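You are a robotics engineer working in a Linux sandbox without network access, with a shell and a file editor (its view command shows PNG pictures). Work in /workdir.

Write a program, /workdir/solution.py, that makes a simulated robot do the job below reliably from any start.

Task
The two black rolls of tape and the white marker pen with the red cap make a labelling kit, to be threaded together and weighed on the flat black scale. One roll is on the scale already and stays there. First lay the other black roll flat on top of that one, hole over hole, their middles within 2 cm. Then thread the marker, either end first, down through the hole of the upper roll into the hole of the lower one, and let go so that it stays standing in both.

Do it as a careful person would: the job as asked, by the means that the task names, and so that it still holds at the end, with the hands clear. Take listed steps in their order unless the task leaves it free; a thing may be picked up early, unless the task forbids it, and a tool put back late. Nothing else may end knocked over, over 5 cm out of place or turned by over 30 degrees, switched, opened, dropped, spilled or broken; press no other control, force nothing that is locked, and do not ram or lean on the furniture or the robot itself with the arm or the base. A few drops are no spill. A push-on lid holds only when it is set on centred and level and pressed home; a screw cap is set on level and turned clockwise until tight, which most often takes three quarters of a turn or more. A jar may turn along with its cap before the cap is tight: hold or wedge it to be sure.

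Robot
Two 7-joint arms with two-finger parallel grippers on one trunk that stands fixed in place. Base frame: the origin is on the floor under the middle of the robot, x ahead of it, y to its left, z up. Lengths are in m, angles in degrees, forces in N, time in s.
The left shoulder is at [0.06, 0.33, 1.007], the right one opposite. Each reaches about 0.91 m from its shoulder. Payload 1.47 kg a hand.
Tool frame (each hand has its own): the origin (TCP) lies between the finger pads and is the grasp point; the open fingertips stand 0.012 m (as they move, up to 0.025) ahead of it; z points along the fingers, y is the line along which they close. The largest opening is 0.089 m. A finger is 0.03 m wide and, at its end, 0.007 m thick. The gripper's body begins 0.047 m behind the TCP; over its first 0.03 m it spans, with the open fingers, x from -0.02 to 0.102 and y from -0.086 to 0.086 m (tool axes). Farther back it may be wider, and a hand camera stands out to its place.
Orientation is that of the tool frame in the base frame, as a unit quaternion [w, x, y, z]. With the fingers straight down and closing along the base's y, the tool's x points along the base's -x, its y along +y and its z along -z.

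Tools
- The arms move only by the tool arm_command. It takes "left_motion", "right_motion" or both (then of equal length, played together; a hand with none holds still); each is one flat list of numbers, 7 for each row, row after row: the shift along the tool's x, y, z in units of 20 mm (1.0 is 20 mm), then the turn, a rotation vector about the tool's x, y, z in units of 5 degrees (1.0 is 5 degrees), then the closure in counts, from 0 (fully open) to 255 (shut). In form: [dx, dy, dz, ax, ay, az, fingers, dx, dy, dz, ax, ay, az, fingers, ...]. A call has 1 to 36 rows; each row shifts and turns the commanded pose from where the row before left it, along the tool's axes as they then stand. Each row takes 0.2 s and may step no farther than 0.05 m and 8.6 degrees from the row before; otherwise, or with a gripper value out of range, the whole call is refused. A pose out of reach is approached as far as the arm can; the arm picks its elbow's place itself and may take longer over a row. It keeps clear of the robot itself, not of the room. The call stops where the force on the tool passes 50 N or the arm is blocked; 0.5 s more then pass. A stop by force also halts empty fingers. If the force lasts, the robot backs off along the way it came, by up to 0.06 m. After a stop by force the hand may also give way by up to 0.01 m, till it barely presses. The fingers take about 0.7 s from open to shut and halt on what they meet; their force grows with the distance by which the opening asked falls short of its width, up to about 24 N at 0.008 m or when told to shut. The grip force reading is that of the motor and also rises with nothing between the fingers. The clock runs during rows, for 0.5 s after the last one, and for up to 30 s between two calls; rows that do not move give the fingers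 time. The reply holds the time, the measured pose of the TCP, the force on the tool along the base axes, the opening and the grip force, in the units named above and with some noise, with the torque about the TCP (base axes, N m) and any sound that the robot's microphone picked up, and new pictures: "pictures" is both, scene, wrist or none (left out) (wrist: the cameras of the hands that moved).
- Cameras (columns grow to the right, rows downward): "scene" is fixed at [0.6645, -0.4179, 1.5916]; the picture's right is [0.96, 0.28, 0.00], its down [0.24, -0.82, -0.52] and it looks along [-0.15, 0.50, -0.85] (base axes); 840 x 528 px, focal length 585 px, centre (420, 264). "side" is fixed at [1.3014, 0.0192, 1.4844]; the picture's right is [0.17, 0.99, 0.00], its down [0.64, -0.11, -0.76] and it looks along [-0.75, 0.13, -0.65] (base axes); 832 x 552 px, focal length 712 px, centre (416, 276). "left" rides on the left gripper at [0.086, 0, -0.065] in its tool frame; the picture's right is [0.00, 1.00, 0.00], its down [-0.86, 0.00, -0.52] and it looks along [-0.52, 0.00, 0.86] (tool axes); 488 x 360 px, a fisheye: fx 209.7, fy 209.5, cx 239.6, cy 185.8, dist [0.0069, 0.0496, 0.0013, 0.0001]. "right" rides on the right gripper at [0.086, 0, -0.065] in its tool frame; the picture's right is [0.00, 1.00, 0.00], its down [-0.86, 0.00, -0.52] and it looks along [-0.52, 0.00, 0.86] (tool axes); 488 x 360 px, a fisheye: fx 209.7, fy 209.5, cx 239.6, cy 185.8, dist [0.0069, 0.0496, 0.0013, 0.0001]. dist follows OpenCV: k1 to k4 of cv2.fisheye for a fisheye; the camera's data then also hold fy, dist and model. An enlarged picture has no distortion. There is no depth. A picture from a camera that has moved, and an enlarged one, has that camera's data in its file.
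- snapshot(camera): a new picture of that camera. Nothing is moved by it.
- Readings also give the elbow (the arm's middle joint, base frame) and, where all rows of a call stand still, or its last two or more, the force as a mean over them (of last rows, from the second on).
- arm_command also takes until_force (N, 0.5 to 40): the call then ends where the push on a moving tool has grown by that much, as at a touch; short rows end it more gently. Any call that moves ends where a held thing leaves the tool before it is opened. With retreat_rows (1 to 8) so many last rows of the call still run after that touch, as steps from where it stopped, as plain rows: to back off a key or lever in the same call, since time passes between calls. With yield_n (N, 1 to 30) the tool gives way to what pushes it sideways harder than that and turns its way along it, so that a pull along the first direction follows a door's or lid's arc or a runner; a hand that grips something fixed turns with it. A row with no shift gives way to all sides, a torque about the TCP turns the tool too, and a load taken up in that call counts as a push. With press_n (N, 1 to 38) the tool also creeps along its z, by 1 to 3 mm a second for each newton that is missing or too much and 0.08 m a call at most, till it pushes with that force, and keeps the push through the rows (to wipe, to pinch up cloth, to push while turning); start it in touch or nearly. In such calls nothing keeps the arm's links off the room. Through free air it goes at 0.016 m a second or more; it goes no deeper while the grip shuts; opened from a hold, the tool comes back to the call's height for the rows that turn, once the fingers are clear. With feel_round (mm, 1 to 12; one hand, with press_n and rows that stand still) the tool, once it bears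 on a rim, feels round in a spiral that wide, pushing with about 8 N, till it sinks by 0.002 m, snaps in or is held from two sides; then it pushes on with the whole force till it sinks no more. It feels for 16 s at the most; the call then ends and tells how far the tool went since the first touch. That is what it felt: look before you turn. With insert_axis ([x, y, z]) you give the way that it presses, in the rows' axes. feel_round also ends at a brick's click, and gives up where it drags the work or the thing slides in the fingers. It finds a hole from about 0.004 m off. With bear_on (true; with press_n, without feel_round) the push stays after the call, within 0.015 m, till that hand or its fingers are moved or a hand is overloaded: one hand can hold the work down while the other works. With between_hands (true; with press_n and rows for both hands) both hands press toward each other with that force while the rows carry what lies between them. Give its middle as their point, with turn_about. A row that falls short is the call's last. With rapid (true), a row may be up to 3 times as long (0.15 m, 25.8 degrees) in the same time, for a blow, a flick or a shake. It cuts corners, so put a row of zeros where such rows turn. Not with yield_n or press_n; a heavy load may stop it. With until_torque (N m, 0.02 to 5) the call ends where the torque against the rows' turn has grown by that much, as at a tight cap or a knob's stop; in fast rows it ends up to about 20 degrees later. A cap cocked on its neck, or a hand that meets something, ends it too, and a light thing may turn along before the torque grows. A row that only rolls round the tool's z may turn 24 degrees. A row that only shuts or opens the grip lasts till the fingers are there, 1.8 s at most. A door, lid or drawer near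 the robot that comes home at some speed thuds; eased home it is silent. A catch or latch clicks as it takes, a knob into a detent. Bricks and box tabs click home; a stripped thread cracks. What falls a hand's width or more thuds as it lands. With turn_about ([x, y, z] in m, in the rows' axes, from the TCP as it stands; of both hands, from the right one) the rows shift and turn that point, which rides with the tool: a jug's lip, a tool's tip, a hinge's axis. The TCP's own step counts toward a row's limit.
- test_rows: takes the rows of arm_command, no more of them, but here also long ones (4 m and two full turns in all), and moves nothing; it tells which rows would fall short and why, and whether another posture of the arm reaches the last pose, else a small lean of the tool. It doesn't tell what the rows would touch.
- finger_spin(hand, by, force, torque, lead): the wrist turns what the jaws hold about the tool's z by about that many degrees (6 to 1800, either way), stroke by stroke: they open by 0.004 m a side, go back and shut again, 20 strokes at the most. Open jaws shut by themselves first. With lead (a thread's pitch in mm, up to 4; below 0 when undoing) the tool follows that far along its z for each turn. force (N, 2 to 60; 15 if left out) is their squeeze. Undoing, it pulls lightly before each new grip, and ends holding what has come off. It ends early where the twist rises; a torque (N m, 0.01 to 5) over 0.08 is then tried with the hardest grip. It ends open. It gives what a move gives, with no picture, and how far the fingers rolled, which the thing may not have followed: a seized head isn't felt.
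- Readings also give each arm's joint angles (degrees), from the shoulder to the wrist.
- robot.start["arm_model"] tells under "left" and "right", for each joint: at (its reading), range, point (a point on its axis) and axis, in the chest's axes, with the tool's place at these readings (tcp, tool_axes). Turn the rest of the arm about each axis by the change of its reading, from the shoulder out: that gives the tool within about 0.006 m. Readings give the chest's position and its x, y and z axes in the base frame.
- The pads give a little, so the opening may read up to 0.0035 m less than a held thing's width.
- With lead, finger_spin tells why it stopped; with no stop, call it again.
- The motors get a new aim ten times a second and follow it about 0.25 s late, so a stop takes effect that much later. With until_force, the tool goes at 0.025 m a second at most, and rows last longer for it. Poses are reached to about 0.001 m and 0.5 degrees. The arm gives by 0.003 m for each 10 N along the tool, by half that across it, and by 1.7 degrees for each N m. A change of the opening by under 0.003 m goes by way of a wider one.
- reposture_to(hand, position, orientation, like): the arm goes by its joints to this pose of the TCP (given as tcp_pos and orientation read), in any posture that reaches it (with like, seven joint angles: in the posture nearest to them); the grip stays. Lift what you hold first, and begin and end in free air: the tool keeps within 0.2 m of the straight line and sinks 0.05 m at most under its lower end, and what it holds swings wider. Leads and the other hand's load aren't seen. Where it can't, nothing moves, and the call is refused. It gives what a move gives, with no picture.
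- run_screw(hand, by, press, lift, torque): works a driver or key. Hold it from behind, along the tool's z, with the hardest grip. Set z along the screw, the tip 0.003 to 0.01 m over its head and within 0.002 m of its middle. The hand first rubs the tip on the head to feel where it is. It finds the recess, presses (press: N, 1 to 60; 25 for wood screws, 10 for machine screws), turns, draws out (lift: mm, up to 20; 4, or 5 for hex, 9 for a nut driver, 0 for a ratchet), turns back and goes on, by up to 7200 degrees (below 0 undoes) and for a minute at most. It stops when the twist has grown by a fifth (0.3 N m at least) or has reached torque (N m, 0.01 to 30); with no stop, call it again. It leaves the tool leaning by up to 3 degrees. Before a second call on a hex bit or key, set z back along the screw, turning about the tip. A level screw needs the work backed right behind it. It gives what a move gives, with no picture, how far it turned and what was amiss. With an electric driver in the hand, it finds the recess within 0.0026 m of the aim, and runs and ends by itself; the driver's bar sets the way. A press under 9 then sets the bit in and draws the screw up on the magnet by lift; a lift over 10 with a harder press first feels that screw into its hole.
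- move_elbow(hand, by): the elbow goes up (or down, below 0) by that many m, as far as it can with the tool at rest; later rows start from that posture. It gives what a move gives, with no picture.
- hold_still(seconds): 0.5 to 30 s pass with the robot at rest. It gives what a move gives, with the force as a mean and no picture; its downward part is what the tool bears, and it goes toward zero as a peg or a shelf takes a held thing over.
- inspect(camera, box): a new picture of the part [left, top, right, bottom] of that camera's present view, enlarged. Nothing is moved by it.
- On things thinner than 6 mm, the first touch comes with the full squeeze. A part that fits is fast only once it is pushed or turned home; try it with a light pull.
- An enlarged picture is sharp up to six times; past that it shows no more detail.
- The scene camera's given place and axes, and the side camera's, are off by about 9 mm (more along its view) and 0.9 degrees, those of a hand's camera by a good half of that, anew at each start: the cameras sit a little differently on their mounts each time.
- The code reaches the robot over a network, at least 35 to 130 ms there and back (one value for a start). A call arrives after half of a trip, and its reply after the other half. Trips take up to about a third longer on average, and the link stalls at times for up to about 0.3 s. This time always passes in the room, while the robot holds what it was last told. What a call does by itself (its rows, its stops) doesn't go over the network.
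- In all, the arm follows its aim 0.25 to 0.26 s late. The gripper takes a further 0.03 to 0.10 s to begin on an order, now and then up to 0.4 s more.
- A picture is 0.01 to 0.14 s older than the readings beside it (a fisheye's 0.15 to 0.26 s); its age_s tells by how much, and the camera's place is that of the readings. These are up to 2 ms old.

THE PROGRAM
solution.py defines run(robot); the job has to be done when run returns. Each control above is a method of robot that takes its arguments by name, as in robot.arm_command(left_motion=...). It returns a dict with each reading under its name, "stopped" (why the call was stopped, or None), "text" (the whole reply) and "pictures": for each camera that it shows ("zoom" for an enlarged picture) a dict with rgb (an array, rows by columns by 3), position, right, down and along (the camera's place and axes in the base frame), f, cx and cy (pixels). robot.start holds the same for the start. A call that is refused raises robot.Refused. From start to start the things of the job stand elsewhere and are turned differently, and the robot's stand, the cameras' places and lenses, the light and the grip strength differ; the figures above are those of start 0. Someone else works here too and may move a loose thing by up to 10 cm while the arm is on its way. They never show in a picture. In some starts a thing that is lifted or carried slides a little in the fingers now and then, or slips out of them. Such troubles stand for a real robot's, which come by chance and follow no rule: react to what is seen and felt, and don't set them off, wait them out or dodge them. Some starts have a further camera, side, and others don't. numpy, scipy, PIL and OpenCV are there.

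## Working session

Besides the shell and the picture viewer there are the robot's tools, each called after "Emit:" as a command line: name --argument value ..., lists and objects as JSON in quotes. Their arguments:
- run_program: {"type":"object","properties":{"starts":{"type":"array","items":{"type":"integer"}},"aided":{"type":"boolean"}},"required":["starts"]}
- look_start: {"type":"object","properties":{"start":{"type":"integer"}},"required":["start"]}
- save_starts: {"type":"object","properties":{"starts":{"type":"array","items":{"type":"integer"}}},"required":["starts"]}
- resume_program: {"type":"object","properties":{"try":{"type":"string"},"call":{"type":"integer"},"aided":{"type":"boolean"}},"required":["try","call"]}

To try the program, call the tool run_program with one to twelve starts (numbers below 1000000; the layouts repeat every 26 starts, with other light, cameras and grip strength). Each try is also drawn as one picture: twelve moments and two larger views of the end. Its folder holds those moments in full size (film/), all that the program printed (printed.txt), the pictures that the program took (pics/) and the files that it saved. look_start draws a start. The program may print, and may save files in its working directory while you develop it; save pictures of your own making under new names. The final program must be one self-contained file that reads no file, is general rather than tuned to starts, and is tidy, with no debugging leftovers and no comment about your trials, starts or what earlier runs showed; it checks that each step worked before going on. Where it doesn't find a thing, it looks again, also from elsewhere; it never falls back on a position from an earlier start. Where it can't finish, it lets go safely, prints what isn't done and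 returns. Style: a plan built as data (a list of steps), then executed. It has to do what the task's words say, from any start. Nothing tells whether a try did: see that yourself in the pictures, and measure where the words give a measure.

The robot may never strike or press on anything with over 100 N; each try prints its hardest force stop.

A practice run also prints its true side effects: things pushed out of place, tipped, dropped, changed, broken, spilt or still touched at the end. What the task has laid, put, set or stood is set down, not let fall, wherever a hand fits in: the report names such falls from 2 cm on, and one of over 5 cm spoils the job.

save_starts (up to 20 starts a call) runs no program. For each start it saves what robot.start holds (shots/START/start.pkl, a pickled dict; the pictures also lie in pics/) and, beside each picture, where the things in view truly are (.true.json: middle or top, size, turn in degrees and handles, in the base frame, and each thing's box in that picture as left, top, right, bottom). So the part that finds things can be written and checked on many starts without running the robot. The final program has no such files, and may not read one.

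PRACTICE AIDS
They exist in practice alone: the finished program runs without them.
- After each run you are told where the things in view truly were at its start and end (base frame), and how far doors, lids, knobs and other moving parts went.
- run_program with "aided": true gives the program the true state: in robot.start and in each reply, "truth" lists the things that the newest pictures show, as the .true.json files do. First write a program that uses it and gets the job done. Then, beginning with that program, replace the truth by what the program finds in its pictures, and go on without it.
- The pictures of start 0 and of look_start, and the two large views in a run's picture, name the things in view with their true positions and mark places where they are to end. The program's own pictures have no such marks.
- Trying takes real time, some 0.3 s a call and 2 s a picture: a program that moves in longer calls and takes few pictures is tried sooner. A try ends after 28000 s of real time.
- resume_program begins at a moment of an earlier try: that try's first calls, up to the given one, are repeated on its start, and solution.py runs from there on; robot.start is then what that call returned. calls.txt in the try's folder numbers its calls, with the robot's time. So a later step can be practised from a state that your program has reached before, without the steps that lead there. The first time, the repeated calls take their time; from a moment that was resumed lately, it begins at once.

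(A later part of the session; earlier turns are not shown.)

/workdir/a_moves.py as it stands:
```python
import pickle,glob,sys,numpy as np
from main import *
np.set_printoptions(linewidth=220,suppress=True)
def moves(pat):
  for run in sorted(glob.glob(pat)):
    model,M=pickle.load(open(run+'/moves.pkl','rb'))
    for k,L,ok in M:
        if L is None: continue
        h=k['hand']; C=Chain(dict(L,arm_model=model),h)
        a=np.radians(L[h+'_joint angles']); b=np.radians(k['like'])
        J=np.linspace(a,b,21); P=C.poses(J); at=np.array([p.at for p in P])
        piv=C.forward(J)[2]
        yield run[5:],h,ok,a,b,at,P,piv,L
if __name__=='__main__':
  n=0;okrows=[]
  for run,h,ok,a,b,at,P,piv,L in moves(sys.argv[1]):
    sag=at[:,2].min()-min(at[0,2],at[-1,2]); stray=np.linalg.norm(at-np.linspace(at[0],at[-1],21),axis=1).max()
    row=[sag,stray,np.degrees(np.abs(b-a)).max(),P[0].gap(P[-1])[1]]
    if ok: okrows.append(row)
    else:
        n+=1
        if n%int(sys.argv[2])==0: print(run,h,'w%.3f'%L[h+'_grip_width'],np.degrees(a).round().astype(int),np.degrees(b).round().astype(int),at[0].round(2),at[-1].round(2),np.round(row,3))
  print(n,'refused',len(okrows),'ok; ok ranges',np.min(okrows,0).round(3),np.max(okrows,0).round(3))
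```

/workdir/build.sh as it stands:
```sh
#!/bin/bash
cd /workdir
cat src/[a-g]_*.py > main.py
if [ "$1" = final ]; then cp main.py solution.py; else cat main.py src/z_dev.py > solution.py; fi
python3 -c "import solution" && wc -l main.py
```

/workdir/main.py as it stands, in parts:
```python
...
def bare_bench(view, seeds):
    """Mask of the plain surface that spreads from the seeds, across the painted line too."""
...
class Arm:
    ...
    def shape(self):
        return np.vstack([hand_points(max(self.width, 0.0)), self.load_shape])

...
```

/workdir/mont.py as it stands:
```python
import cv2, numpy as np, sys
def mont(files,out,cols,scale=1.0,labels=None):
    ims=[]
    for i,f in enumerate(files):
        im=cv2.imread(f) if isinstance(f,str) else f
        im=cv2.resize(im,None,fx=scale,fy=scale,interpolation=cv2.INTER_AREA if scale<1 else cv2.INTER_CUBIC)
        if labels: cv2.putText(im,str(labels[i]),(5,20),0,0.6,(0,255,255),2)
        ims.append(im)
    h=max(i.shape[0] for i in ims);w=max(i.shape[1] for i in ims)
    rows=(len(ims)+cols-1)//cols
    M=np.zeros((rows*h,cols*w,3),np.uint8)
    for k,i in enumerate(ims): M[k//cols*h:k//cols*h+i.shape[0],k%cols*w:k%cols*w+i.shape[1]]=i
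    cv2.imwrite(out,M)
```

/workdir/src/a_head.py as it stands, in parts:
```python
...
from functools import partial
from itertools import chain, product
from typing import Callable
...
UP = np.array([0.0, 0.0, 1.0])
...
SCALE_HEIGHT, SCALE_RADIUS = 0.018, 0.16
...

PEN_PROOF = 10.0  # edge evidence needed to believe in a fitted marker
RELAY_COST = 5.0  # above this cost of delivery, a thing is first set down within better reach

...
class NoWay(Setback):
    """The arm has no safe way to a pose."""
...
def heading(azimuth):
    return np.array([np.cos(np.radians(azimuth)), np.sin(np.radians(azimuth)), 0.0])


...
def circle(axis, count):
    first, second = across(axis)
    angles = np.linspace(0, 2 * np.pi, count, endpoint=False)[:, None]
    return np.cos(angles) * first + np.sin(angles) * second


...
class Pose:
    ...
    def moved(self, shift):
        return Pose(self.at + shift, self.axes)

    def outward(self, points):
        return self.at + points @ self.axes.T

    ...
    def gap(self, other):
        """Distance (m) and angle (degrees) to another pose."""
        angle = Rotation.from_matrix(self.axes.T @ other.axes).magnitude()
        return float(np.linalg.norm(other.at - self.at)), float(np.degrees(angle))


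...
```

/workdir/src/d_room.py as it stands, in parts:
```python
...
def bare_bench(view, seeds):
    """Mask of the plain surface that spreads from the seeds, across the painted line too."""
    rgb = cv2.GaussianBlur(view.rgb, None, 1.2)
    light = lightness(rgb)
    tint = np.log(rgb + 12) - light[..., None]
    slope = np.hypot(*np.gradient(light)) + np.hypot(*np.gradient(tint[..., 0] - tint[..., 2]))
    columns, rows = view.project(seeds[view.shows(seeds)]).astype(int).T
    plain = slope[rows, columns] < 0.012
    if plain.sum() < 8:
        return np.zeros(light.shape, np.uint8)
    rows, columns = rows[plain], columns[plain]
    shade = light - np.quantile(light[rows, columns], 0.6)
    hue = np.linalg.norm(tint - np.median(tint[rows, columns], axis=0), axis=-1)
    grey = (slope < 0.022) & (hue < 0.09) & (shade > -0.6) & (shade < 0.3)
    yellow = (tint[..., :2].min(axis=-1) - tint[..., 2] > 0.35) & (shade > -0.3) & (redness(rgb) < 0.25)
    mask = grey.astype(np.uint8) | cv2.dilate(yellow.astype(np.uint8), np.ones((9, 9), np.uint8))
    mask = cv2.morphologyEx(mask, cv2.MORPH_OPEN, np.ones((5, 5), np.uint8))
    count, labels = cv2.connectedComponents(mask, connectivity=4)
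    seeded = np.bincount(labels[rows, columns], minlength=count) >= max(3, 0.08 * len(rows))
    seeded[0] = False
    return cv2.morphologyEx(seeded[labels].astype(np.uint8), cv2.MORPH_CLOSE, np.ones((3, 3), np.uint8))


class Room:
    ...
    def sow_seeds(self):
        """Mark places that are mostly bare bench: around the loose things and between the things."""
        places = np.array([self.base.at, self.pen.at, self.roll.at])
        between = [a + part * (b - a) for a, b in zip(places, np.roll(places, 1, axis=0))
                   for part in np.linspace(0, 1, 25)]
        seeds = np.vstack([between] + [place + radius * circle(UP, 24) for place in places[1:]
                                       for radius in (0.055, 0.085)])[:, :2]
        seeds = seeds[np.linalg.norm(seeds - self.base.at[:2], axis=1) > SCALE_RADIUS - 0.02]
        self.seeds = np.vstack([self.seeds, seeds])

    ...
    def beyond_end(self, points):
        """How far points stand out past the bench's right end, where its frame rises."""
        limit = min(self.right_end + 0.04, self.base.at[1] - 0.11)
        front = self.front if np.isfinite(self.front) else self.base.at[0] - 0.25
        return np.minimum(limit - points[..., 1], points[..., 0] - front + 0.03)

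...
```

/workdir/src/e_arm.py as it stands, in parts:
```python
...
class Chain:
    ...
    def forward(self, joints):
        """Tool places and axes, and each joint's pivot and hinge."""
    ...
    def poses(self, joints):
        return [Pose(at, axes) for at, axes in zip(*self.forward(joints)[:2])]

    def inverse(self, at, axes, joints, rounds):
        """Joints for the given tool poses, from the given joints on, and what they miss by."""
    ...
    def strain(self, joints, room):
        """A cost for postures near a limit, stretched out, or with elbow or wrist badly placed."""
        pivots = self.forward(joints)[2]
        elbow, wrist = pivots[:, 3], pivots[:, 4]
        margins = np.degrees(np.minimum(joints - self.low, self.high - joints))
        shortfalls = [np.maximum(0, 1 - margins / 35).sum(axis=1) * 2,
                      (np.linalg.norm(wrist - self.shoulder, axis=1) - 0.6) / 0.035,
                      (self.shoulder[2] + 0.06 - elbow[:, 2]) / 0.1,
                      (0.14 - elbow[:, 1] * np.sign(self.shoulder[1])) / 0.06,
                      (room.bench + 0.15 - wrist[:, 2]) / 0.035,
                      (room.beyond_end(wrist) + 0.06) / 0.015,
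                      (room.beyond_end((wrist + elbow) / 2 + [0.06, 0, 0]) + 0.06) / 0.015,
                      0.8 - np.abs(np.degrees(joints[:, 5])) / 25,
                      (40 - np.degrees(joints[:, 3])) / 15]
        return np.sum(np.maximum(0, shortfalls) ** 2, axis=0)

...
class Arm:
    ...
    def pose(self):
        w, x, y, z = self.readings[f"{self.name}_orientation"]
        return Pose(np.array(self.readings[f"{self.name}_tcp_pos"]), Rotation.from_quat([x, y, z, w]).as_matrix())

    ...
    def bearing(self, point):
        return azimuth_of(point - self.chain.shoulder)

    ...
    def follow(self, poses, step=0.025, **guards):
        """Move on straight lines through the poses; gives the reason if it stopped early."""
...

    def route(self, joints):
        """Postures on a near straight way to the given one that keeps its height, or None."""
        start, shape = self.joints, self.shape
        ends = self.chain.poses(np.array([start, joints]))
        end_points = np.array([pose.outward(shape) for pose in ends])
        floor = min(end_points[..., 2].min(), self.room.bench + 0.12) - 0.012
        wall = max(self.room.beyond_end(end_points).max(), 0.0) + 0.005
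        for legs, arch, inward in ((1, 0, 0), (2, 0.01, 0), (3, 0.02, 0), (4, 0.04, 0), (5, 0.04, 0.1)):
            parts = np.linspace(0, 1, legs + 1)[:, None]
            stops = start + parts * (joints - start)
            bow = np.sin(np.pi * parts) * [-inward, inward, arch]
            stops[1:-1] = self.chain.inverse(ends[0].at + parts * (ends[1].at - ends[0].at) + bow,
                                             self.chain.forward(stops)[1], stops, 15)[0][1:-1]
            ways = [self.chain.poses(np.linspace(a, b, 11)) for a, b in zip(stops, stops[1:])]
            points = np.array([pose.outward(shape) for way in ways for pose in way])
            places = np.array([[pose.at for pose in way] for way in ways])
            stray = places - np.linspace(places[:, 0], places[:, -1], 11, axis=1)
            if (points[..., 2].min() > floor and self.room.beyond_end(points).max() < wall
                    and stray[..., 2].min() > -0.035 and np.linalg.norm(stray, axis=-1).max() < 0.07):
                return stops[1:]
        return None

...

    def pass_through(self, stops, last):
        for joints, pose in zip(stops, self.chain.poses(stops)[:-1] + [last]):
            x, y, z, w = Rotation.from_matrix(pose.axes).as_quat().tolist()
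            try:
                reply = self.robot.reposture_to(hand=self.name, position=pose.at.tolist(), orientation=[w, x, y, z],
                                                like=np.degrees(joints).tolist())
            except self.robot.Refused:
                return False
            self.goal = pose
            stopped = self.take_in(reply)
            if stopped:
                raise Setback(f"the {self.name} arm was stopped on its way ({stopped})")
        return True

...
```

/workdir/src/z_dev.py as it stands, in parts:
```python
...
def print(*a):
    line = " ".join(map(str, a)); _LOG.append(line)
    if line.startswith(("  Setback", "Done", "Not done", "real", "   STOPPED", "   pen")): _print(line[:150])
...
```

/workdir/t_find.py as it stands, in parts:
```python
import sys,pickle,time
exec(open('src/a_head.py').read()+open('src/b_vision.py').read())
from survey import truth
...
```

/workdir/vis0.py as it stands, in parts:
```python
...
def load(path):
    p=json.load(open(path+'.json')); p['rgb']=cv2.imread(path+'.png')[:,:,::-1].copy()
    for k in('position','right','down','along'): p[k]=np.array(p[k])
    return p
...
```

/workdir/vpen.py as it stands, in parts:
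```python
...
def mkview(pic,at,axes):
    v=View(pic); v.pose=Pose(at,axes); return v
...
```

```bash
cd /workdir && cat > a_moves2.py <<'E'
from a_moves import *
last=None
for run,h,ok,a,b,at,P,piv,L in moves(sys.argv[1]):
    if L[h+'_grip_width']>0.065 and ok: continue
    key=(run,tuple(a),ok)
    if key==last and 'start7' in run: continue
    last=key
    j=np.degrees(np.linspace(a,b,21))
    print(run[4:],h[0],'OK ' if ok else 'REF','w%.3f'%L[h+'_grip_width'],np.degrees(a).round().astype(int),np.degrees(b).round().astype(int),at[0].round(2),at[-1].round(2),'zdir %.2f..%.2f'%(min(p.axes[2,2] for p in P),max(p.axes[2,2] for p in P)),'rot%.0f'%P[0].gap(P[-1])[1])
E
python3 a_moves2.py 'runs/008*' | head -60; python3 -c "
import pickle;m=pickle.load(open('runs/008_start7/moves.pkl','rb'))[0];print(m['right']['range'],m['left']['range'])"
```

```text
start10 r REF w0.017 [-15  17  42 126 -94  32 111] [-37  15  34 123 -93  21 -78] [ 0.59 -0.11  0.88] [ 0.65 -0.38  0.91] zdir -0.71..-0.70 rot167
start10 r REF w0.017 [-15  17  42 126 -94  32 111] [-37  15  34 123 -93  21 -78] [ 0.59 -0.11  0.88] [ 0.65 -0.38  0.91] zdir -0.71..-0.70 rot167
start10 r REF w0.017 [-15  17  42 126 -94  32 111] [-34  14  30 123 -92  20 -78] [ 0.59 -0.11  0.88] [ 0.65 -0.38  0.91] zdir -0.71..-0.70 rot167
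start10 r REF w0.017 [-15  17  42 126 -94  32 111] [-33  14  30 123 -92  20 -78] [ 0.59 -0.11  0.88] [ 0.65 -0.38  0.91] zdir -0.71..-0.70 rot167
start10 r REF w0.017 [-15  17  42 126 -94  32 111] [-33  14  29 123 -92  20 -78] [ 0.59 -0.11  0.88] [ 0.65 -0.38  0.91] zdir -0.71..-0.70 rot167
start10 r REF w0.017 [-15  17  42 126 -94  32 111] [-26  14  22 123 -91  18 -78] [ 0.59 -0.11  0.88] [ 0.65 -0.38  0.91] zdir -0.71..-0.70 rot167
start10 r REF w0.017 [-15  17  42 126 -94  32 111] [-24  13  19 123 -91  18 -78] [ 0.59 -0.11  0.88] [ 0.65 -0.38  0.91] zdir -0.71..-0.70 rot167
start10 r REF w0.017 [-15  17  42 126 -94  32 111] [-21  13  17 123 -90  17 -78] [ 0.59 -0.11  0.88] [ 0.65 -0.38  0.91] zdir -0.71..-0.70 rot167
start10 r REF w0.017 [-15  17  42 126 -94  32 111] [-21  13  17 123 -90  17 -78] [ 0.59 -0.11  0.88] [ 0.65 -0.38  0.91] zdir -0.71..-0.70 rot167
start10 r REF w0.017 [-15  17  42 126 -94  32 111] [-19  13  14 123 -90  17 -78] [ 0.59 -0.11  0.88] [ 0.65 -0.38  0.91] zdir -0.71..-0.70 rot167
start10 r REF w0.017 [-15  17  42 126 -94  32 111] [-16  13  10 123 -89  16 -78] [ 0.59 -0.11  0.88] [ 0.65 -0.38  0.91] zdir -0.71..-0.70 rot167
start10 r REF w0.017 [-15  17  42 126 -94  32 111] [-15  13  10 123 -89  16 -78] [ 0.59 -0.11  0.88] [ 0.65 -0.38  0.91] zdir -0.71..-0.70 rot167
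start10 r REF w0.017 [-15  17  42 126 -94  32 111] [-12  13   6 123 -89  15 -78] [ 0.59 -0.11  0.88] [ 0.65 -0.38  0.91] zdir -0.72..-0.70 rot167
start10 r OK  w0.017 [-15  17  42 126 -94  32 111] [-47  17  60 128 -91  31  11] [ 0.59 -0.11  0.88] [ 0.62 -0.24  0.9 ] zdir -0.72..-0.71 rot85
start10 r OK  w0.017 [-45  16  58 128 -90  30  10] [ -68   31   71  124 -102   39  -82] [ 0.62 -0.24  0.9 ] [ 0.65 -0.38  0.91] zdir -0.72..-0.70 rot83
start2 r OK  w0.017 [-57  63  79 110 -19  62 -88] [-48  52  78  96 -36  80 -82] [ 0.52 -0.14  0.88] [ 0.57 -0.2   0.91] zdir -0.96..-0.71 rot30
start2 r OK  w0.017 [-47  51  77  96 -34  79 -83] [-41  45  73  96 -57  84 -76] [ 0.57 -0.2   0.91] [ 0.61 -0.26  0.91] zdir -0.99..-0.95 rot31
start2 r OK  w0.017 [-40  44  72  96 -56  83 -77] [-37  41  65 105 -86  81 -61] [ 0.61 -0.26  0.91] [ 0.66 -0.33  0.9 ] zdir -0.96..-0.71 rot31
start3 r OK  w0.017 [  12   18    4  119   72   35 -111] [  5  19  10 110  -7  33 -95] [ 0.6  -0.1   0.88] [ 0.65 -0.18  0.9 ] zdir -0.95..-0.71 rot63
start3 r OK  w0.017 [  5  19  11 110  -7  33 -95] [ -9  22  16 113 -82  18 -87] [ 0.65 -0.18  0.9 ] [ 0.7  -0.26  0.9 ] zdir -0.95..-0.71 rot62
start7 r REF w0.017 [  -8   28   16  113 -108  -27   67] [ -65   20   42  125 -124  -34 -114] [ 0.58 -0.08  0.88] [ 0.52 -0.33  0.91] zdir -0.71..-0.70 rot171
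start7 r OK  w0.017 [  -8   28   16  113 -108  -27   67] [ 43   6 -26 148 -11 -21  30] [ 0.58 -0.08  0.88] [ 0.56 -0.14  0.91] zdir -0.71..-0.65 rot50
start7 r REF w0.017 [ 43   6 -26 148 -12 -21  31] [  7  -6   5 143 -47   9 108] [ 0.56 -0.15  0.91] [ 0.55 -0.21  0.93] zdir -0.80..-0.67 rot50
start7 r OK  w0.017 [ 38  21   0 130   0 -16   0] [ 27   5   2 133  -9  14 -35] [0.55 0.05 0.88] [ 0.54 -0.07  0.91] zdir -0.88..-0.71 rot41
start7 r OK  w0.017 [ 25   6   3 133  -9  14 -35] [ 35   0 -12 132 -34  36 -51] [ 0.54 -0.07  0.91] [ 0.53 -0.18  0.92] zdir -0.92..-0.88 rot40
start7 r OK  w0.017 [ 23   0   0 132 -34  36 -52] [ 38   2 -18 134 -59  52 -60] [ 0.53 -0.18  0.92] [ 0.53 -0.3   0.91] zdir -0.90..-0.71 rot37
start8 l OK  w0.017 [ 42  18   2 116 -55  60 124] [ 31  32   1  84   1  62 103] [0.52 0.09 0.88] [ 0.59 -0.    0.9 ] zdir -1.00..-0.71 rot53
start8 l OK  w0.017 [ 31  32   0  84   2  61 103] [28 40  2 83 56 37 92] [ 0.59 -0.    0.9 ] [ 0.66 -0.09  0.9 ] zdir -1.00..-0.71 rot52
start9 r OK  w0.017 [ 50  30   2 101 -67  39 104] [ 44  21 -14 107  11  36  90] [0.53 0.13 0.88] [ 0.59 -0.01  0.9 ] zdir -0.96..-0.71 rot75
start9 r OK  w0.017 [ 42  21 -13 107  10  36  91] [ 44  18 -29 119  88  21  83] [ 0.59 -0.01  0.9 ] [ 0.65 -0.16  0.91] zdir -0.96..-0.71 rot81
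[[-175.0, 175.0], [-116.0, 118.0], [-175.0, 175.0], [-3.0, 181.0], [-175.0, 175.0], [-95.0, 178.0], [-175.0, 175.0]] [[-175.0, 175.0], [-116.0, 118.0], [-175.0, 175.0], [-3.0, 181.0], [-175.0, 175.0], [-95.0, 178.0], [-175.0, 175.0]]
```

```bash
cd /workdir && cat > v_mask.py <<'E'
import pickle,glob,sys,numpy as np,cv2
from main import *
from vpen import mkview
from mont import mont
ims=[];lab=[]
for run in sys.argv[2:]:
    V=pickle.load(open('runs/'+run+'/views.pkl','rb'))
    for e in V:
        if e[0]!='add': continue
        kind='start' if e[4]>0.02 else 'wanted' if e[5] is not None else 'fish' if e[4]>0 else 'cal'
        if kind not in sys.argv[1].split(','): continue
        v=mkview(e[1],e[2],e[3]); m=bare_bench(v,np.column_stack([e[6],np.full(len(e[6]),e[7])]))
        img=e[1]['rgb'][:,:,::-1].copy(); img[m>0]=(img[m>0]*0.6+np.array([100,0,100])).astype(np.uint8)
        s=330/max(img.shape[:2]); ims.append(cv2.resize(img,None,fx=s,fy=s,interpolation=cv2.INTER_AREA)); lab.append(run[4:])
mont(ims[:24],'tmp/m.png',6,1,lab)
E
python3 v_mask.py wanted,cal 008_start2 008_start3 008_start8 008_start10 007_start4 007_start1
```

```text
(no output)
```

View /workdir/tmp/m.png

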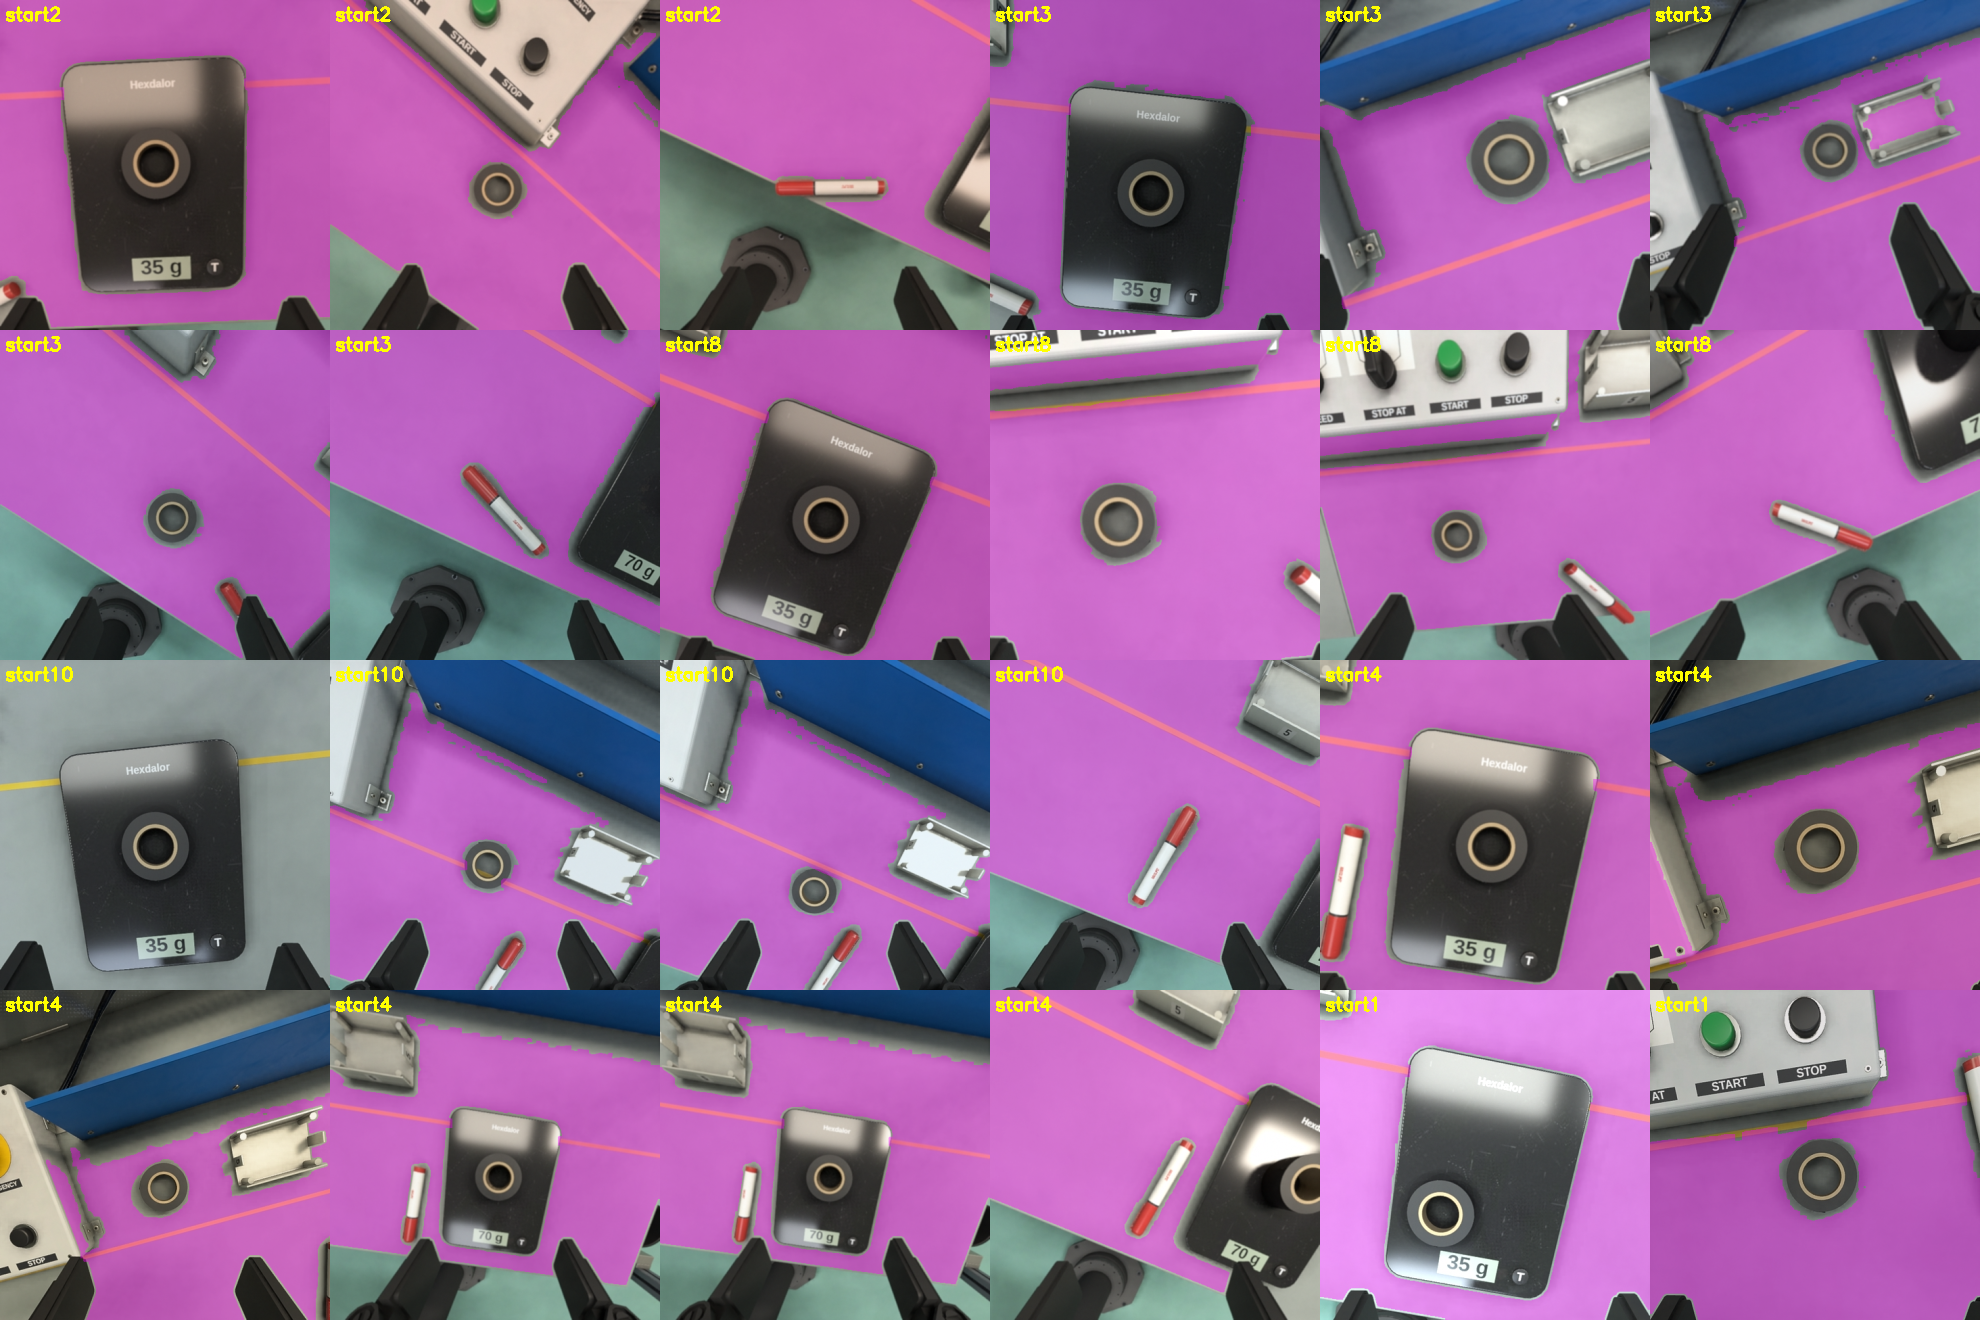

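```bash
cd /workdir && cat > ed.py <<'E'
def sub(f,a,b,n=1):
    f='/workdir/src/'+f
    s=open(f).read(); assert s.count(a)==n,(f,a,s.count(a)); open(f,'w').write(s.replace(a,b))
def block(f,start,end,new):
    f='/workdir/src/'+f
    s=open(f).read(); assert s.count(start)==1,(start,s.count(start)); i=s.index(start); j=s.index(end,i+1) if end else len(s)
    open(f,'w').write(s[:i]+new+s[j:])
E
python3 - <<'E'
from ed import *
sub('a_head.py','from itertools import chain, product','from itertools import chain, islice, product')
sub('d_room.py','''    seeded[0] = False
''','''    areas = np.bincount(labels.ravel(), minlength=count) * seeded
    seeded &= areas > 0.2 * areas[1:].max(initial=0)
    seeded[0] = False
''')
sub('d_room.py','''        seeds = np.vstack([between] + [place + radius * circle(UP, 24) for place in places[1:]
                                       for radius in (0.055, 0.085)])[:, :2]
''','''        around = [place + radius * circle(UP, 24) for place in places[1:] for radius in (0.055, 0.085)]
        seeds = np.vstack([between, *around, self.base.at + (SCALE_RADIUS - 0.015) * circle(UP, 36)])[:, :2]
''')
sub('d_room.py','around the loose things and between the things','around the things and between them')
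sub('e_arm.py','''                      (40 - np.degrees(joints[:, 3])) / 15]''','''                      (40 - np.degrees(joints[:, 3])) / 15,
                      (np.degrees(joints[:, 3]) - 133) / 5]''')
sub('e_arm.py','near a limit, stretched out, or','near a limit, stretched out, folded up, or')
block('e_arm.py','    def route(self, joints):','    def pass_through','''    def routes(self, joints):
        """Series of postures that lead to the given one on a near straight way and keep their height."""
        start, shape = self.joints, self.shape
        ends = self.chain.poses(np.array([start, joints]))
        end_points = np.array([pose.outward(shape) for pose in ends])
        floor = min(end_points[..., 2].min(), self.room.bench + 0.12) - 0.012
        wall = max(self.room.beyond_end(end_points).max(), 0.0) + 0.005
        for legs, arch, inward in ((1, 0, 0), (2, 0.01, 0), (3, 0.02, 0), (4, 0.04, 0), (5, 0.04, 0.1)):
            parts = np.linspace(0, 1, legs + 1)[:, None]
            stops = start + parts * (joints - start)
            bow = np.sin(np.pi * parts) * [-inward, inward, arch]
            stops[1:-1] = self.chain.inverse(ends[0].at + parts * (ends[1].at - ends[0].at) + bow,
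                                             self.chain.forward(stops)[1], stops, 15)[0][1:-1]
            ways = [self.chain.poses(np.linspace(a, b, 11)) for a, b in zip(stops, stops[1:])]
            points = np.array([pose.outward(shape) for way in ways for pose in way])
            places = np.array([[pose.at for pose in way] for way in ways])
            stray = places - np.linspace(places[:, 0], places[:, -1], 11, axis=1)
            if (points[..., 2].min() > floor and self.room.beyond_end(points).max() < wall
                    and stray[..., 2].min() > -0.035 and np.linalg.norm(stray, axis=-1).max() < 0.07
                    and np.all(stops[1:-1, 3] < FOLDED_ELBOW)):
                yield stops[1:]

    def travel(self, pose, *onward):
        """Go through free air to a pose, in a posture from which the onward poses can be followed."""
        for _ in range(4):
            if self.joints[3] > FOLDED_ELBOW:
                self.follow([self.goal.moved(0.04 * heading(self.bearing(self.goal.at)))])
            postures, costs = (part[0] for part in self.postures([[pose, *onward]], tries=80))
            varied, before = [], self.joints
            for joints in postures[np.isfinite(costs)]:
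                if all(np.abs(joints - other).max() > 0.25 for other in varied):
                    varied.append(joints)
            for stops in islice(chain.from_iterable(map(self.routes, varied[:16])), 20):
                if self.pass_through(stops, pose):
                    return
                if not np.allclose(before, self.joints, atol=0.02):
                    break
            else:
                break
        raise NoWay(f"the {self.name} arm found no way")

''')
sub('a_head.py','''
PEN_PROOF =''','''
FOLDED_ELBOW = np.radians(141)  # bent more than this, the arm is too near itself to change its posture
PEN_PROOF =''')
E
./build.sh
```

```text
1514 main.py
```

Emit:
run_program --starts '[11,12,13,14,15,16,17,18]' --aided true

```text
start 11: the program ran to its end; ended at 258 s after 149 calls; force stops 0; side effects: none; picture: runs/009_start11/film.png
truly, at the start (base frame, m): insulating tape middle [0.686, 0.054, 0.729], turned 126.0 degrees; insulating tape middle [0.668, -0.171, 0.747], turned -90.0 degrees; marker pen middle [0.626, 0.221, 0.729], turned 59.0 degrees; kitchen scale tare button middle [0.564, -0.226, 0.739], slid to -0.0 (shut 0.0, open 0.002); kitchen scale middle [0.65, -0.171, 0.729], turned -90.0 degrees; green start button middle [0.8, 0.24, 0.779], slid to -0.0 (shut 0.0, open 0.005); black stop button middle [0.8, 0.18, 0.779], slid to -0.0 (shut 0.0, open 0.005); station selector middle [0.8, 0.305, 0.784], turned to 60.0 degrees (shut 0.0, open 120.0); speed dial middle [0.8, 0.375, 0.784], turned to 60.0 degrees (shut 0.0, open 120.0); direction switch middle [0.8, 0.445, 0.784], turned to 90.0 degrees (shut 0.0, open 90.0)
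truly, at the end (base frame, m): insulating tape middle [0.668, -0.171, 0.766], turned 115.0 degrees; insulating tape middle [0.668, -0.171, 0.747], turned -90.0 degrees; marker pen middle [0.671, -0.169, 0.805], turned -85.0 degrees; kitchen scale tare button middle [0.564, -0.226, 0.739], slid to -0.0 (shut 0.0, open 0.002); paint brush middle [0.535, 0.73, 0.728], turned -86.0 degrees
truly, parts that move: kitchen scale tare button slides from 0 (shut) to 2 (open) mm: -0 at the start, -0 to -0 on the way, -0 at the end; green start button slides from 0 (shut) to 5 (open) mm: -0 at the start, -0 to -0 on the way, -0 at the end; black stop button slides from 0 (shut) to 5 (open) mm: -0 at the start, -0 to -0 on the way, -0 at the end; station selector turns from 0 (shut) to 120 (open) degrees: 60 at the start, 60 to 60 on the way, 60 at the end; speed dial turns from 0 (shut) to 120 (open) degrees: 60 at the start, 60 to 60 on the way, 60 at the end; direction switch turns from 0 (shut) to 90 (open) degrees: 90 at the start, 90 to 90 on the way, 90 at the end; red emergency stop slides from 0 (shut) to 8 (open) mm: 0 at the start, 0 to 0 on the way, 0 at the end; main switch turns from 0 (shut) to 90 (open) degrees: 90 at the start, 90 to 90 on the way, 90 at the end
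   STOPPED call 33 stopped in row 13 (right hand): the held thing left the tool; the commanded pose is now the measured one
  Setback: it slipped out of the fingers
   STOPPED call 108 stopped in row 7 (left hand): the held thing left the tool; the commanded pose is now the measured one
  Setback: it slipped out of the fingers
   pen T([0.6686, -0.1715, 0.804] ax[-0.008, 0.043, 0.999] s22.63) lean 3
Done: the marker stands in both rolls on the scale.
real 478 s, cpu 72 s, calls 149

start 12: the program ran to its end; ended at 181 s after 105 calls; force stops 0; side effects: none; picture: runs/009_start12/film.png
truly, at the start (base frame, m): insulating tape middle [0.694, 0.106, 0.729], turned 144.0 degrees; insulating tape middle [0.668, -0.234, 0.747], turned -90.0 degrees; marker pen middle [0.529, 0.086, 0.729], turned 113.0 degrees; kitchen scale tare button middle [0.564, -0.289, 0.739], slid to -0.0 (shut 0.0, open 0.002); black stop button middle [0.8, 0.23, 0.779], slid to -0.0 (shut 0.0, open 0.005); green start button middle [0.8, 0.29, 0.779], slid to -0.0 (shut 0.0, open 0.005); kitchen scale middle [0.65, -0.234, 0.729], turned -90.0 degrees; number five board carrier middle [0.815, -0.034, 0.733], turned 0.0 degrees; station selector middle [0.8, 0.355, 0.784], turned to 60.0 degrees (shut 0.0, open 120.0); red emergency stop middle [0.895, 0.235, 0.799], slid to 0.0 (shut 0.0, open 0.008)
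truly, at the end (base frame, m): insulating tape middle [0.669, -0.234, 0.766], turned 109.0 degrees; insulating tape middle [0.668, -0.234, 0.747], turned -90.0 degrees; marker pen middle [0.67, -0.235, 0.805], turned -18.0 degrees; kitchen scale tare button middle [0.564, -0.289, 0.739], slid to -0.0 (shut 0.0, open 0.002); paint brush middle [0.535, 0.78, 0.728], turned -86.0 degrees; kitchen scale middle [0.65, -0.234, 0.729], turned -90.0 degrees
truly, parts that move: kitchen scale tare button slides from 0 (shut) to 2 (open) mm: -0 at the start, -0 to -0 on the way, -0 at the end; black stop button slides from 0 (shut) to 5 (open) mm: -0 at the start, -0 to -0 on the way, -0 at the end; green start button slides from 0 (shut) to 5 (open) mm: -0 at the start, -0 to -0 on the way, -0 at the end; station selector turns from 0 (shut) to 120 (open) degrees: 60 at the start, 60 to 60 on the way, 60 at the end; red emergency stop slides from 0 (shut) to 8 (open) mm: 0 at the start, 0 to 0 on the way, 0 at the end; speed dial turns from 0 (shut) to 120 (open) degrees: 60 at the start, 60 to 60 on the way, 60 at the end; left near clamp jaw slides from 0 (shut) to 60 (open) mm: 0.3 at the start, 0.3 to 0.3 on the way, 0.3 at the end
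   pen T([0.667, -0.2329, 0.8041] ax[-0.051, 0.018, -0.999] s34.21) lean 3
Done: the marker stands in both rolls on the scale.
real 337 s, cpu 48 s, calls 105

start 13: the program ran to its end; ended at 212 s after 118 calls; force stops 0; side effects: none; picture: runs/009_start13/film.png
truly, at the start (base frame, m): insulating tape middle [0.572, 0.286, 0.729], turned -101.0 degrees; insulating tape middle [0.56, -0.1, 0.747], turned -90.0 degrees; marker pen middle [0.559, 0.11, 0.729], turned 166.0 degrees; kitchen scale tare button middle [0.456, -0.155, 0.739], slid to -0.0 (shut 0.0, open 0.002); kitchen scale middle [0.542, -0.1, 0.729], turned -90.0 degrees
truly, at the end (base frame, m): insulating tape middle [0.48, -0.075, 0.766], turned -100.0 degrees; insulating tape middle [0.48, -0.075, 0.747], turned -89.0 degrees; marker pen middle [0.481, -0.076, 0.805], turned -1.0 degrees; kitchen scale tare button middle [0.456, -0.155, 0.739], slid to -0.0 (shut 0.0, open 0.002); kitchen scale middle [0.542, -0.1, 0.729], turned -90.0 degrees; paint brush middle [0.485, 0.83, 0.728], turned -86.0 degrees
truly, parts that move: kitchen scale tare button slides from 0 (shut) to 2 (open) mm: -0 at the start, -0 to -0 on the way, -0 at the end; black stop button slides from 0 (shut) to 5 (open) mm: -0 at the start, -0 to -0 on the way, -0 at the end; green start button slides from 0 (shut) to 5 (open) mm: -0 at the start, -0 to -0 on the way, -0 at the end; station selector turns from 0 (shut) to 120 (open) degrees: 60 at the start, 60 to 60 on the way, 60 at the end; speed dial turns from 0 (shut) to 120 (open) degrees: 60 at the start, 60 to 60 on the way, 60 at the end; red emergency stop slides from 0 (shut) to 8 (open) mm: 0 at the start, 0 to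 0 on the way, 0 at the end; direction switch turns from 0 (shut) to 90 (open) degrees: 90 at the start, 90 to 90 on the way, 90 at the end; main switch turns from 0 (shut) to 90 (open) degrees: 90 at the start, 90 to 90 on the way, 90 at the end
  Setback: a roll is not where it was
   pen T([0.4815, -0.0741, 0.8048] ax[-0.015, 0.002, -1.0] s25.19) lean 1
Done: the marker stands in both rolls on the scale.
real 342 s, cpu 55 s, calls 118

start 14: the program ran to its end; ended at 154 s after 87 calls; force stops 0; side effects: none; picture: runs/009_start14/film.png
truly, at the start (base frame, m): insulating tape middle [0.52, 0.056, 0.729], turned 120.0 degrees; insulating tape middle [0.668, -0.238, 0.747], turned -90.0 degrees; marker pen middle [0.674, -0.003, 0.729], turned -1.0 degrees; kitchen scale tare button middle [0.564, -0.293, 0.739], slid to -0.0 (shut 0.0, open 0.002); kitchen scale middle [0.65, -0.238, 0.729], turned -90.0 degrees
truly, at the end (base frame, m): insulating tape middle [0.669, -0.239, 0.766], turned 117.0 degrees; insulating tape middle [0.668, -0.238, 0.747], turned -90.0 degrees; marker pen middle [0.67, -0.237, 0.805], turned -76.0 degrees; kitchen scale tare button middle [0.564, -0.293, 0.739], slid to -0.0 (shut 0.0, open 0.002); paint brush middle [0.535, 0.78, 0.728], turned -86.0 degrees; kitchen scale middle [0.65, -0.238, 0.729], turned -90.0 degrees
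truly, parts that move: kitchen scale tare button slides from 0 (shut) to 2 (open) mm: -0 at the start, -0 to -0 on the way, -0 at the end; right near clamp jaw slides from 0 (shut) to 60 (open) mm: 0.3 at the start, 0.3 to 0.3 on the way, 0.3 at the end; black stop button slides from 0 (shut) to 5 (open) mm: -0 at the start, -0 to -0 on the way, -0 at the end; green start button slides from 0 (shut) to 5 (open) mm: -0 at the start, -0 to -0 on the way, -0 at the end; station selector turns from 0 (shut) to 120 (open) degrees: 60 at the start, 60 to 60 on the way, 60 at the end; red emergency stop slides from 0 (shut) to 8 (open) mm: 0 at the start, 0 to 0 on the way, 0 at the end; left near clamp jaw slides from 0 (shut) to 60 (open) mm: 0.3 at the start, 0.3 to 0.3 on the way, 0.3 at the end
   pen T([0.669, -0.2381, 0.8069] ax[-0.023, 0.06, 0.998] s19.48) lean 4
Done: the marker stands in both rolls on the scale.
real 284 s, cpu 48 s, calls 87

start 15: the program ran to its end; ended at 176 s after 102 calls; force stops 0; side effects: none; picture: runs/009_start15/film.png
truly, at the start (base frame, m): insulating tape middle [0.649, 0.258, 0.729], turned 21.0 degrees; insulating tape middle [0.591, -0.1, 0.747], turned -90.0 degrees; marker pen middle [0.564, 0.121, 0.729], turned -158.0 degrees; kitchen scale tare button middle [0.487, -0.155, 0.739], slid to -0.0 (shut 0.0, open 0.002); kitchen scale middle [0.573, -0.1, 0.729], turned -90.0 degrees; black stop button middle [0.8, 0.28, 0.779], slid to -0.0 (shut 0.0, open 0.005); green start button middle [0.8, 0.34, 0.779], slid to -0.0 (shut 0.0, open 0.005); station selector middle [0.8, 0.405, 0.784], turned to 60.0 degrees (shut 0.0, open 120.0); number five board carrier middle [0.738, 0.1, 0.733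], turned 0.0 degrees; speed dial middle [0.8, 0.475, 0.784], turned to 60.0 degrees (shut 0.0, open 120.0)
truly, at the end (base frame, m): insulating tape middle [0.59, -0.101, 0.766], turned 18.0 degrees; insulating tape middle [0.591, -0.1, 0.747], turned -90.0 degrees; marker pen middle [0.593, -0.103, 0.805], turned 6.0 degrees; kitchen scale tare button middle [0.487, -0.155, 0.739], slid to -0.0 (shut 0.0, open 0.002); kitchen scale middle [0.573, -0.1, 0.729], turned -90.0 degrees
truly, parts that move: kitchen scale tare button slides from 0 (shut) to 2 (open) mm: -0 at the start, -0 to -0 on the way, -0 at the end; black stop button slides from 0 (shut) to 5 (open) mm: -0 at the start, -0 to -0 on the way, -0 at the end; green start button slides from 0 (shut) to 5 (open) mm: -0 at the start, -0 to -0 on the way, -0 at the end; station selector turns from 0 (shut) to 120 (open) degrees: 60 at the start, 60 to 60 on the way, 60 at the end; speed dial turns from 0 (shut) to 120 (open) degrees: 60 at the start, 60 to 60 on the way, 60 at the end; red emergency stop slides from 0 (shut) to 8 (open) mm: 0 at the start, 0 to 0 on the way, 0 at the end; direction switch turns from 0 (shut) to 90 (open) degrees: 90 at the start, 90 to 90 on the way, 90 at the end; main switch turns from 0 (shut) to 90 (open) degrees: 90 at the start, 90 to 90 on the way, 90 at the end
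   pen T([0.5917, -0.1016, 0.8043] ax[-0.038, 0.002, -0.999] s31.59) lean 2
Done: the marker stands in both rolls on the scale.
real 318 s, cpu 47 s, calls 101

start 16: the program ran to its end; ended at 191 s after 106 calls; force stops 0; side effects: none; picture: runs/009_start16/film.png
truly, at the start (base frame, m): insulating tape middle [0.599, 0.137, 0.729], turned -114.0 degrees; insulating tape middle [0.618, -0.27, 0.747], turned -90.0 degrees; marker pen middle [0.522, -0.102, 0.729], turned 177.0 degrees; kitchen scale tare button middle [0.514, -0.325, 0.739], slid to -0.0 (shut 0.0, open 0.002); kitchen scale middle [0.6, -0.27, 0.729], turned -90.0 degrees; black stop button middle [0.75, 0.28, 0.779], slid to -0.0 (shut 0.0, open 0.005); green start button middle [0.75, 0.34, 0.779], slid to -0.0 (shut 0.0, open 0.005)
truly, at the end (base frame, m): insulating tape middle [0.619, -0.269, 0.766], turned -111.0 degrees; insulating tape middle [0.619, -0.27, 0.747], turned -90.0 degrees; marker pen middle [0.621, -0.27, 0.805], turned -99.0 degrees; kitchen scale tare button middle [0.514, -0.325, 0.739], slid to -0.0 (shut 0.0, open 0.002); kitchen scale middle [0.6, -0.27, 0.729], turned -90.0 degrees; paint brush middle [0.485, 0.83, 0.728], turned -86.0 degrees
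truly, parts that move: kitchen scale tare button slides from 0 (shut) to 2 (open) mm: -0 at the start, -0 to -0 on the way, -0 at the end; black stop button slides from 0 (shut) to 5 (open) mm: -0 at the start, -0 to -0 on the way, -0 at the end; green start button slides from 0 (shut) to 5 (open) mm: -0 at the start, -0 to -0 on the way, -0 at the end; red emergency stop slides from 0 (shut) to 8 (open) mm: 0 at the start, 0 to 0 on the way, 0 at the end; station selector turns from 0 (shut) to 120 (open) degrees: 60 at the start, 60 to 60 on the way, 60 at the end; speed dial turns from 0 (shut) to 120 (open) degrees: 60 at the start, 60 to 60 on the way, 60 at the end; left near clamp jaw slides from 0 (shut) to 60 (open) mm: 0.3 at the start, 0.3 to 0.3 on the way, 0.3 at the end
  Setback: the roll has been moved
   pen T([0.6198, -0.2711, 0.8059] ax[-0.003, 0.04, 0.999] s26.64) lean 2
Done: the marker stands in both rolls on the scale.
real 366 s, cpu 64 s, calls 106

start 17: the program ran to its end; ended at 282 s after 154 calls; force stops 0; side effects: none; picture: runs/009_start17/film.png
truly, at the start (base frame, m): insulating tape middle [0.827, 0.076, 0.729], turned -54.0 degrees; insulating tape middle [0.668, -0.27, 0.747], turned -90.0 degrees; marker pen middle [0.582, -0.112, 0.729], turned 44.0 degrees; kitchen scale tare button middle [0.564, -0.325, 0.739], slid to -0.0 (shut 0.0, open 0.002); kitchen scale middle [0.65, -0.27, 0.729], turned -90.0 degrees; paint brush middle [0.535, 0.78, 0.728], turned -86.0 degrees
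truly, at the end (base frame, m): insulating tape middle [0.827, 0.076, 0.729], turned -54.0 degrees; insulating tape middle [0.668, -0.27, 0.747], turned -90.0 degrees; marker pen middle [0.582, -0.112, 0.729], turned 44.0 degrees; kitchen scale tare button middle [0.564, -0.325, 0.739], slid to -0.0 (shut 0.0, open 0.002); kitchen scale middle [0.65, -0.27, 0.729], turned -90.0 degrees; paint brush middle [0.535, 0.78, 0.728], turned -86.0 degrees
truly, parts that move: kitchen scale tare button slides from 0 (shut) to 2 (open) mm: -0 at the start, -0 to -0 on the way, -0 at the end; right near clamp jaw slides from 0 (shut) to 60 (open) mm: 0.3 at the start, 0.3 to 0.3 on the way, 0.3 at the end; station selector turns from 0 (shut) to 120 (open) degrees: 60 at the start, 60 to 60 on the way, 60 at the end; green start button slides from 0 (shut) to 5 (open) mm: -0 at the start, -0 to -0 on the way, -0 at the end; black stop button slides from 0 (shut) to 5 (open) mm: -0 at the start, -0 to -0 on the way, -0 at the end; speed dial turns from 0 (shut) to 120 (open) degrees: 60 at the start, 60 to 60 on the way, 60 at the end; direction switch turns from 0 (shut) to 90 (open) degrees: 90 at the start, 90 to 90 on the way, 90 at the end; red emergency stop slides from 0 (shut) to 8 (open) mm: 0 at the start, 0 to 0 on the way, 0 at the end
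  Setback: the roll has been moved
  Setback: the roll has been moved
  Setback: the roll has been moved
  Setback: the roll has been moved
  Setback: the roll has been moved
  Setback: the roll has been moved
  Setback: the roll has been moved
  Setback: the roll has been moved
  Setback: the roll has been moved
  Setback: the roll has been moved
  Setback: the roll has been moved
  Setback: the roll has been moved
Not done: lay the loose roll on it, hole over hole; thread the marker through both rolls
real 460 s, cpu 97 s, calls 154

start 18: the program ran to its end; ended at 276 s after 152 calls; force stops 0; side effects: none; picture: runs/009_start18/film.png
truly, at the start (base frame, m): insulating tape middle [0.748, 0.368, 0.729], turned 25.0 degrees; insulating tape middle [0.718, -0.156, 0.747], turned -90.0 degrees; marker pen middle [0.74, 0.037, 0.729], turned 6.0 degrees; kitchen scale tare button middle [0.614, -0.211, 0.739], slid to -0.0 (shut 0.0, open 0.002); kitchen scale middle [0.7, -0.156, 0.729], turned -90.0 degrees
truly, at the end (base frame, m): insulating tape middle [0.748, 0.368, 0.729], turned 25.0 degrees; insulating tape middle [0.718, -0.156, 0.747], turned -90.0 degrees; marker pen middle [0.74, 0.037, 0.729], turned 6.0 degrees; kitchen scale tare button middle [0.614, -0.211, 0.739], slid to -0.0 (shut 0.0, open 0.002)
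truly, parts that move: kitchen scale tare button slides from 0 (shut) to 2 (open) mm: -0 at the start, -0 to -0 on the way, -0 at the end; black stop button slides from 0 (shut) to 5 (open) mm: -0 at the start, -0 to -0 on the way, -0 at the end; green start button slides from 0 (shut) to 5 (open) mm: -0 at the start, -0 to -0 on the way, -0 at the end; station selector turns from 0 (shut) to 120 (open) degrees: 60 at the start, 60 to 60 on the way, 60 at the end; speed dial turns from 0 (shut) to 120 (open) degrees: 60 at the start, 60 to 60 on the way, 60 at the end; direction switch turns from 0 (shut) to 90 (open) degrees: 90 at the start, 90 to 90 on the way, 90 at the end; red emergency stop slides from 0 (shut) to 8 (open) mm: 0 at the start, 0 to 0 on the way, 0 at the end; main switch turns from 0 (shut) to 90 (open) degrees: 90 at the start, 90 to 90 on the way, 90 at the end
  Setback: the roll has been moved
  Setback: the roll has been moved
  Setback: the roll has been moved
  Setback: the roll has been moved
  Setback: the roll has been moved
  Setback: the roll has been moved
  Setback: the roll has been moved
  Setback: the roll has been moved
  Setback: the roll has been moved
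  Setback: the roll has been moved
  Setback: the roll has been moved
  Setback: the roll has been moved
Not done: lay the loose roll on it, hole over hole; thread the marker through both rolls
real 455 s, cpu 103 s, calls 152
```

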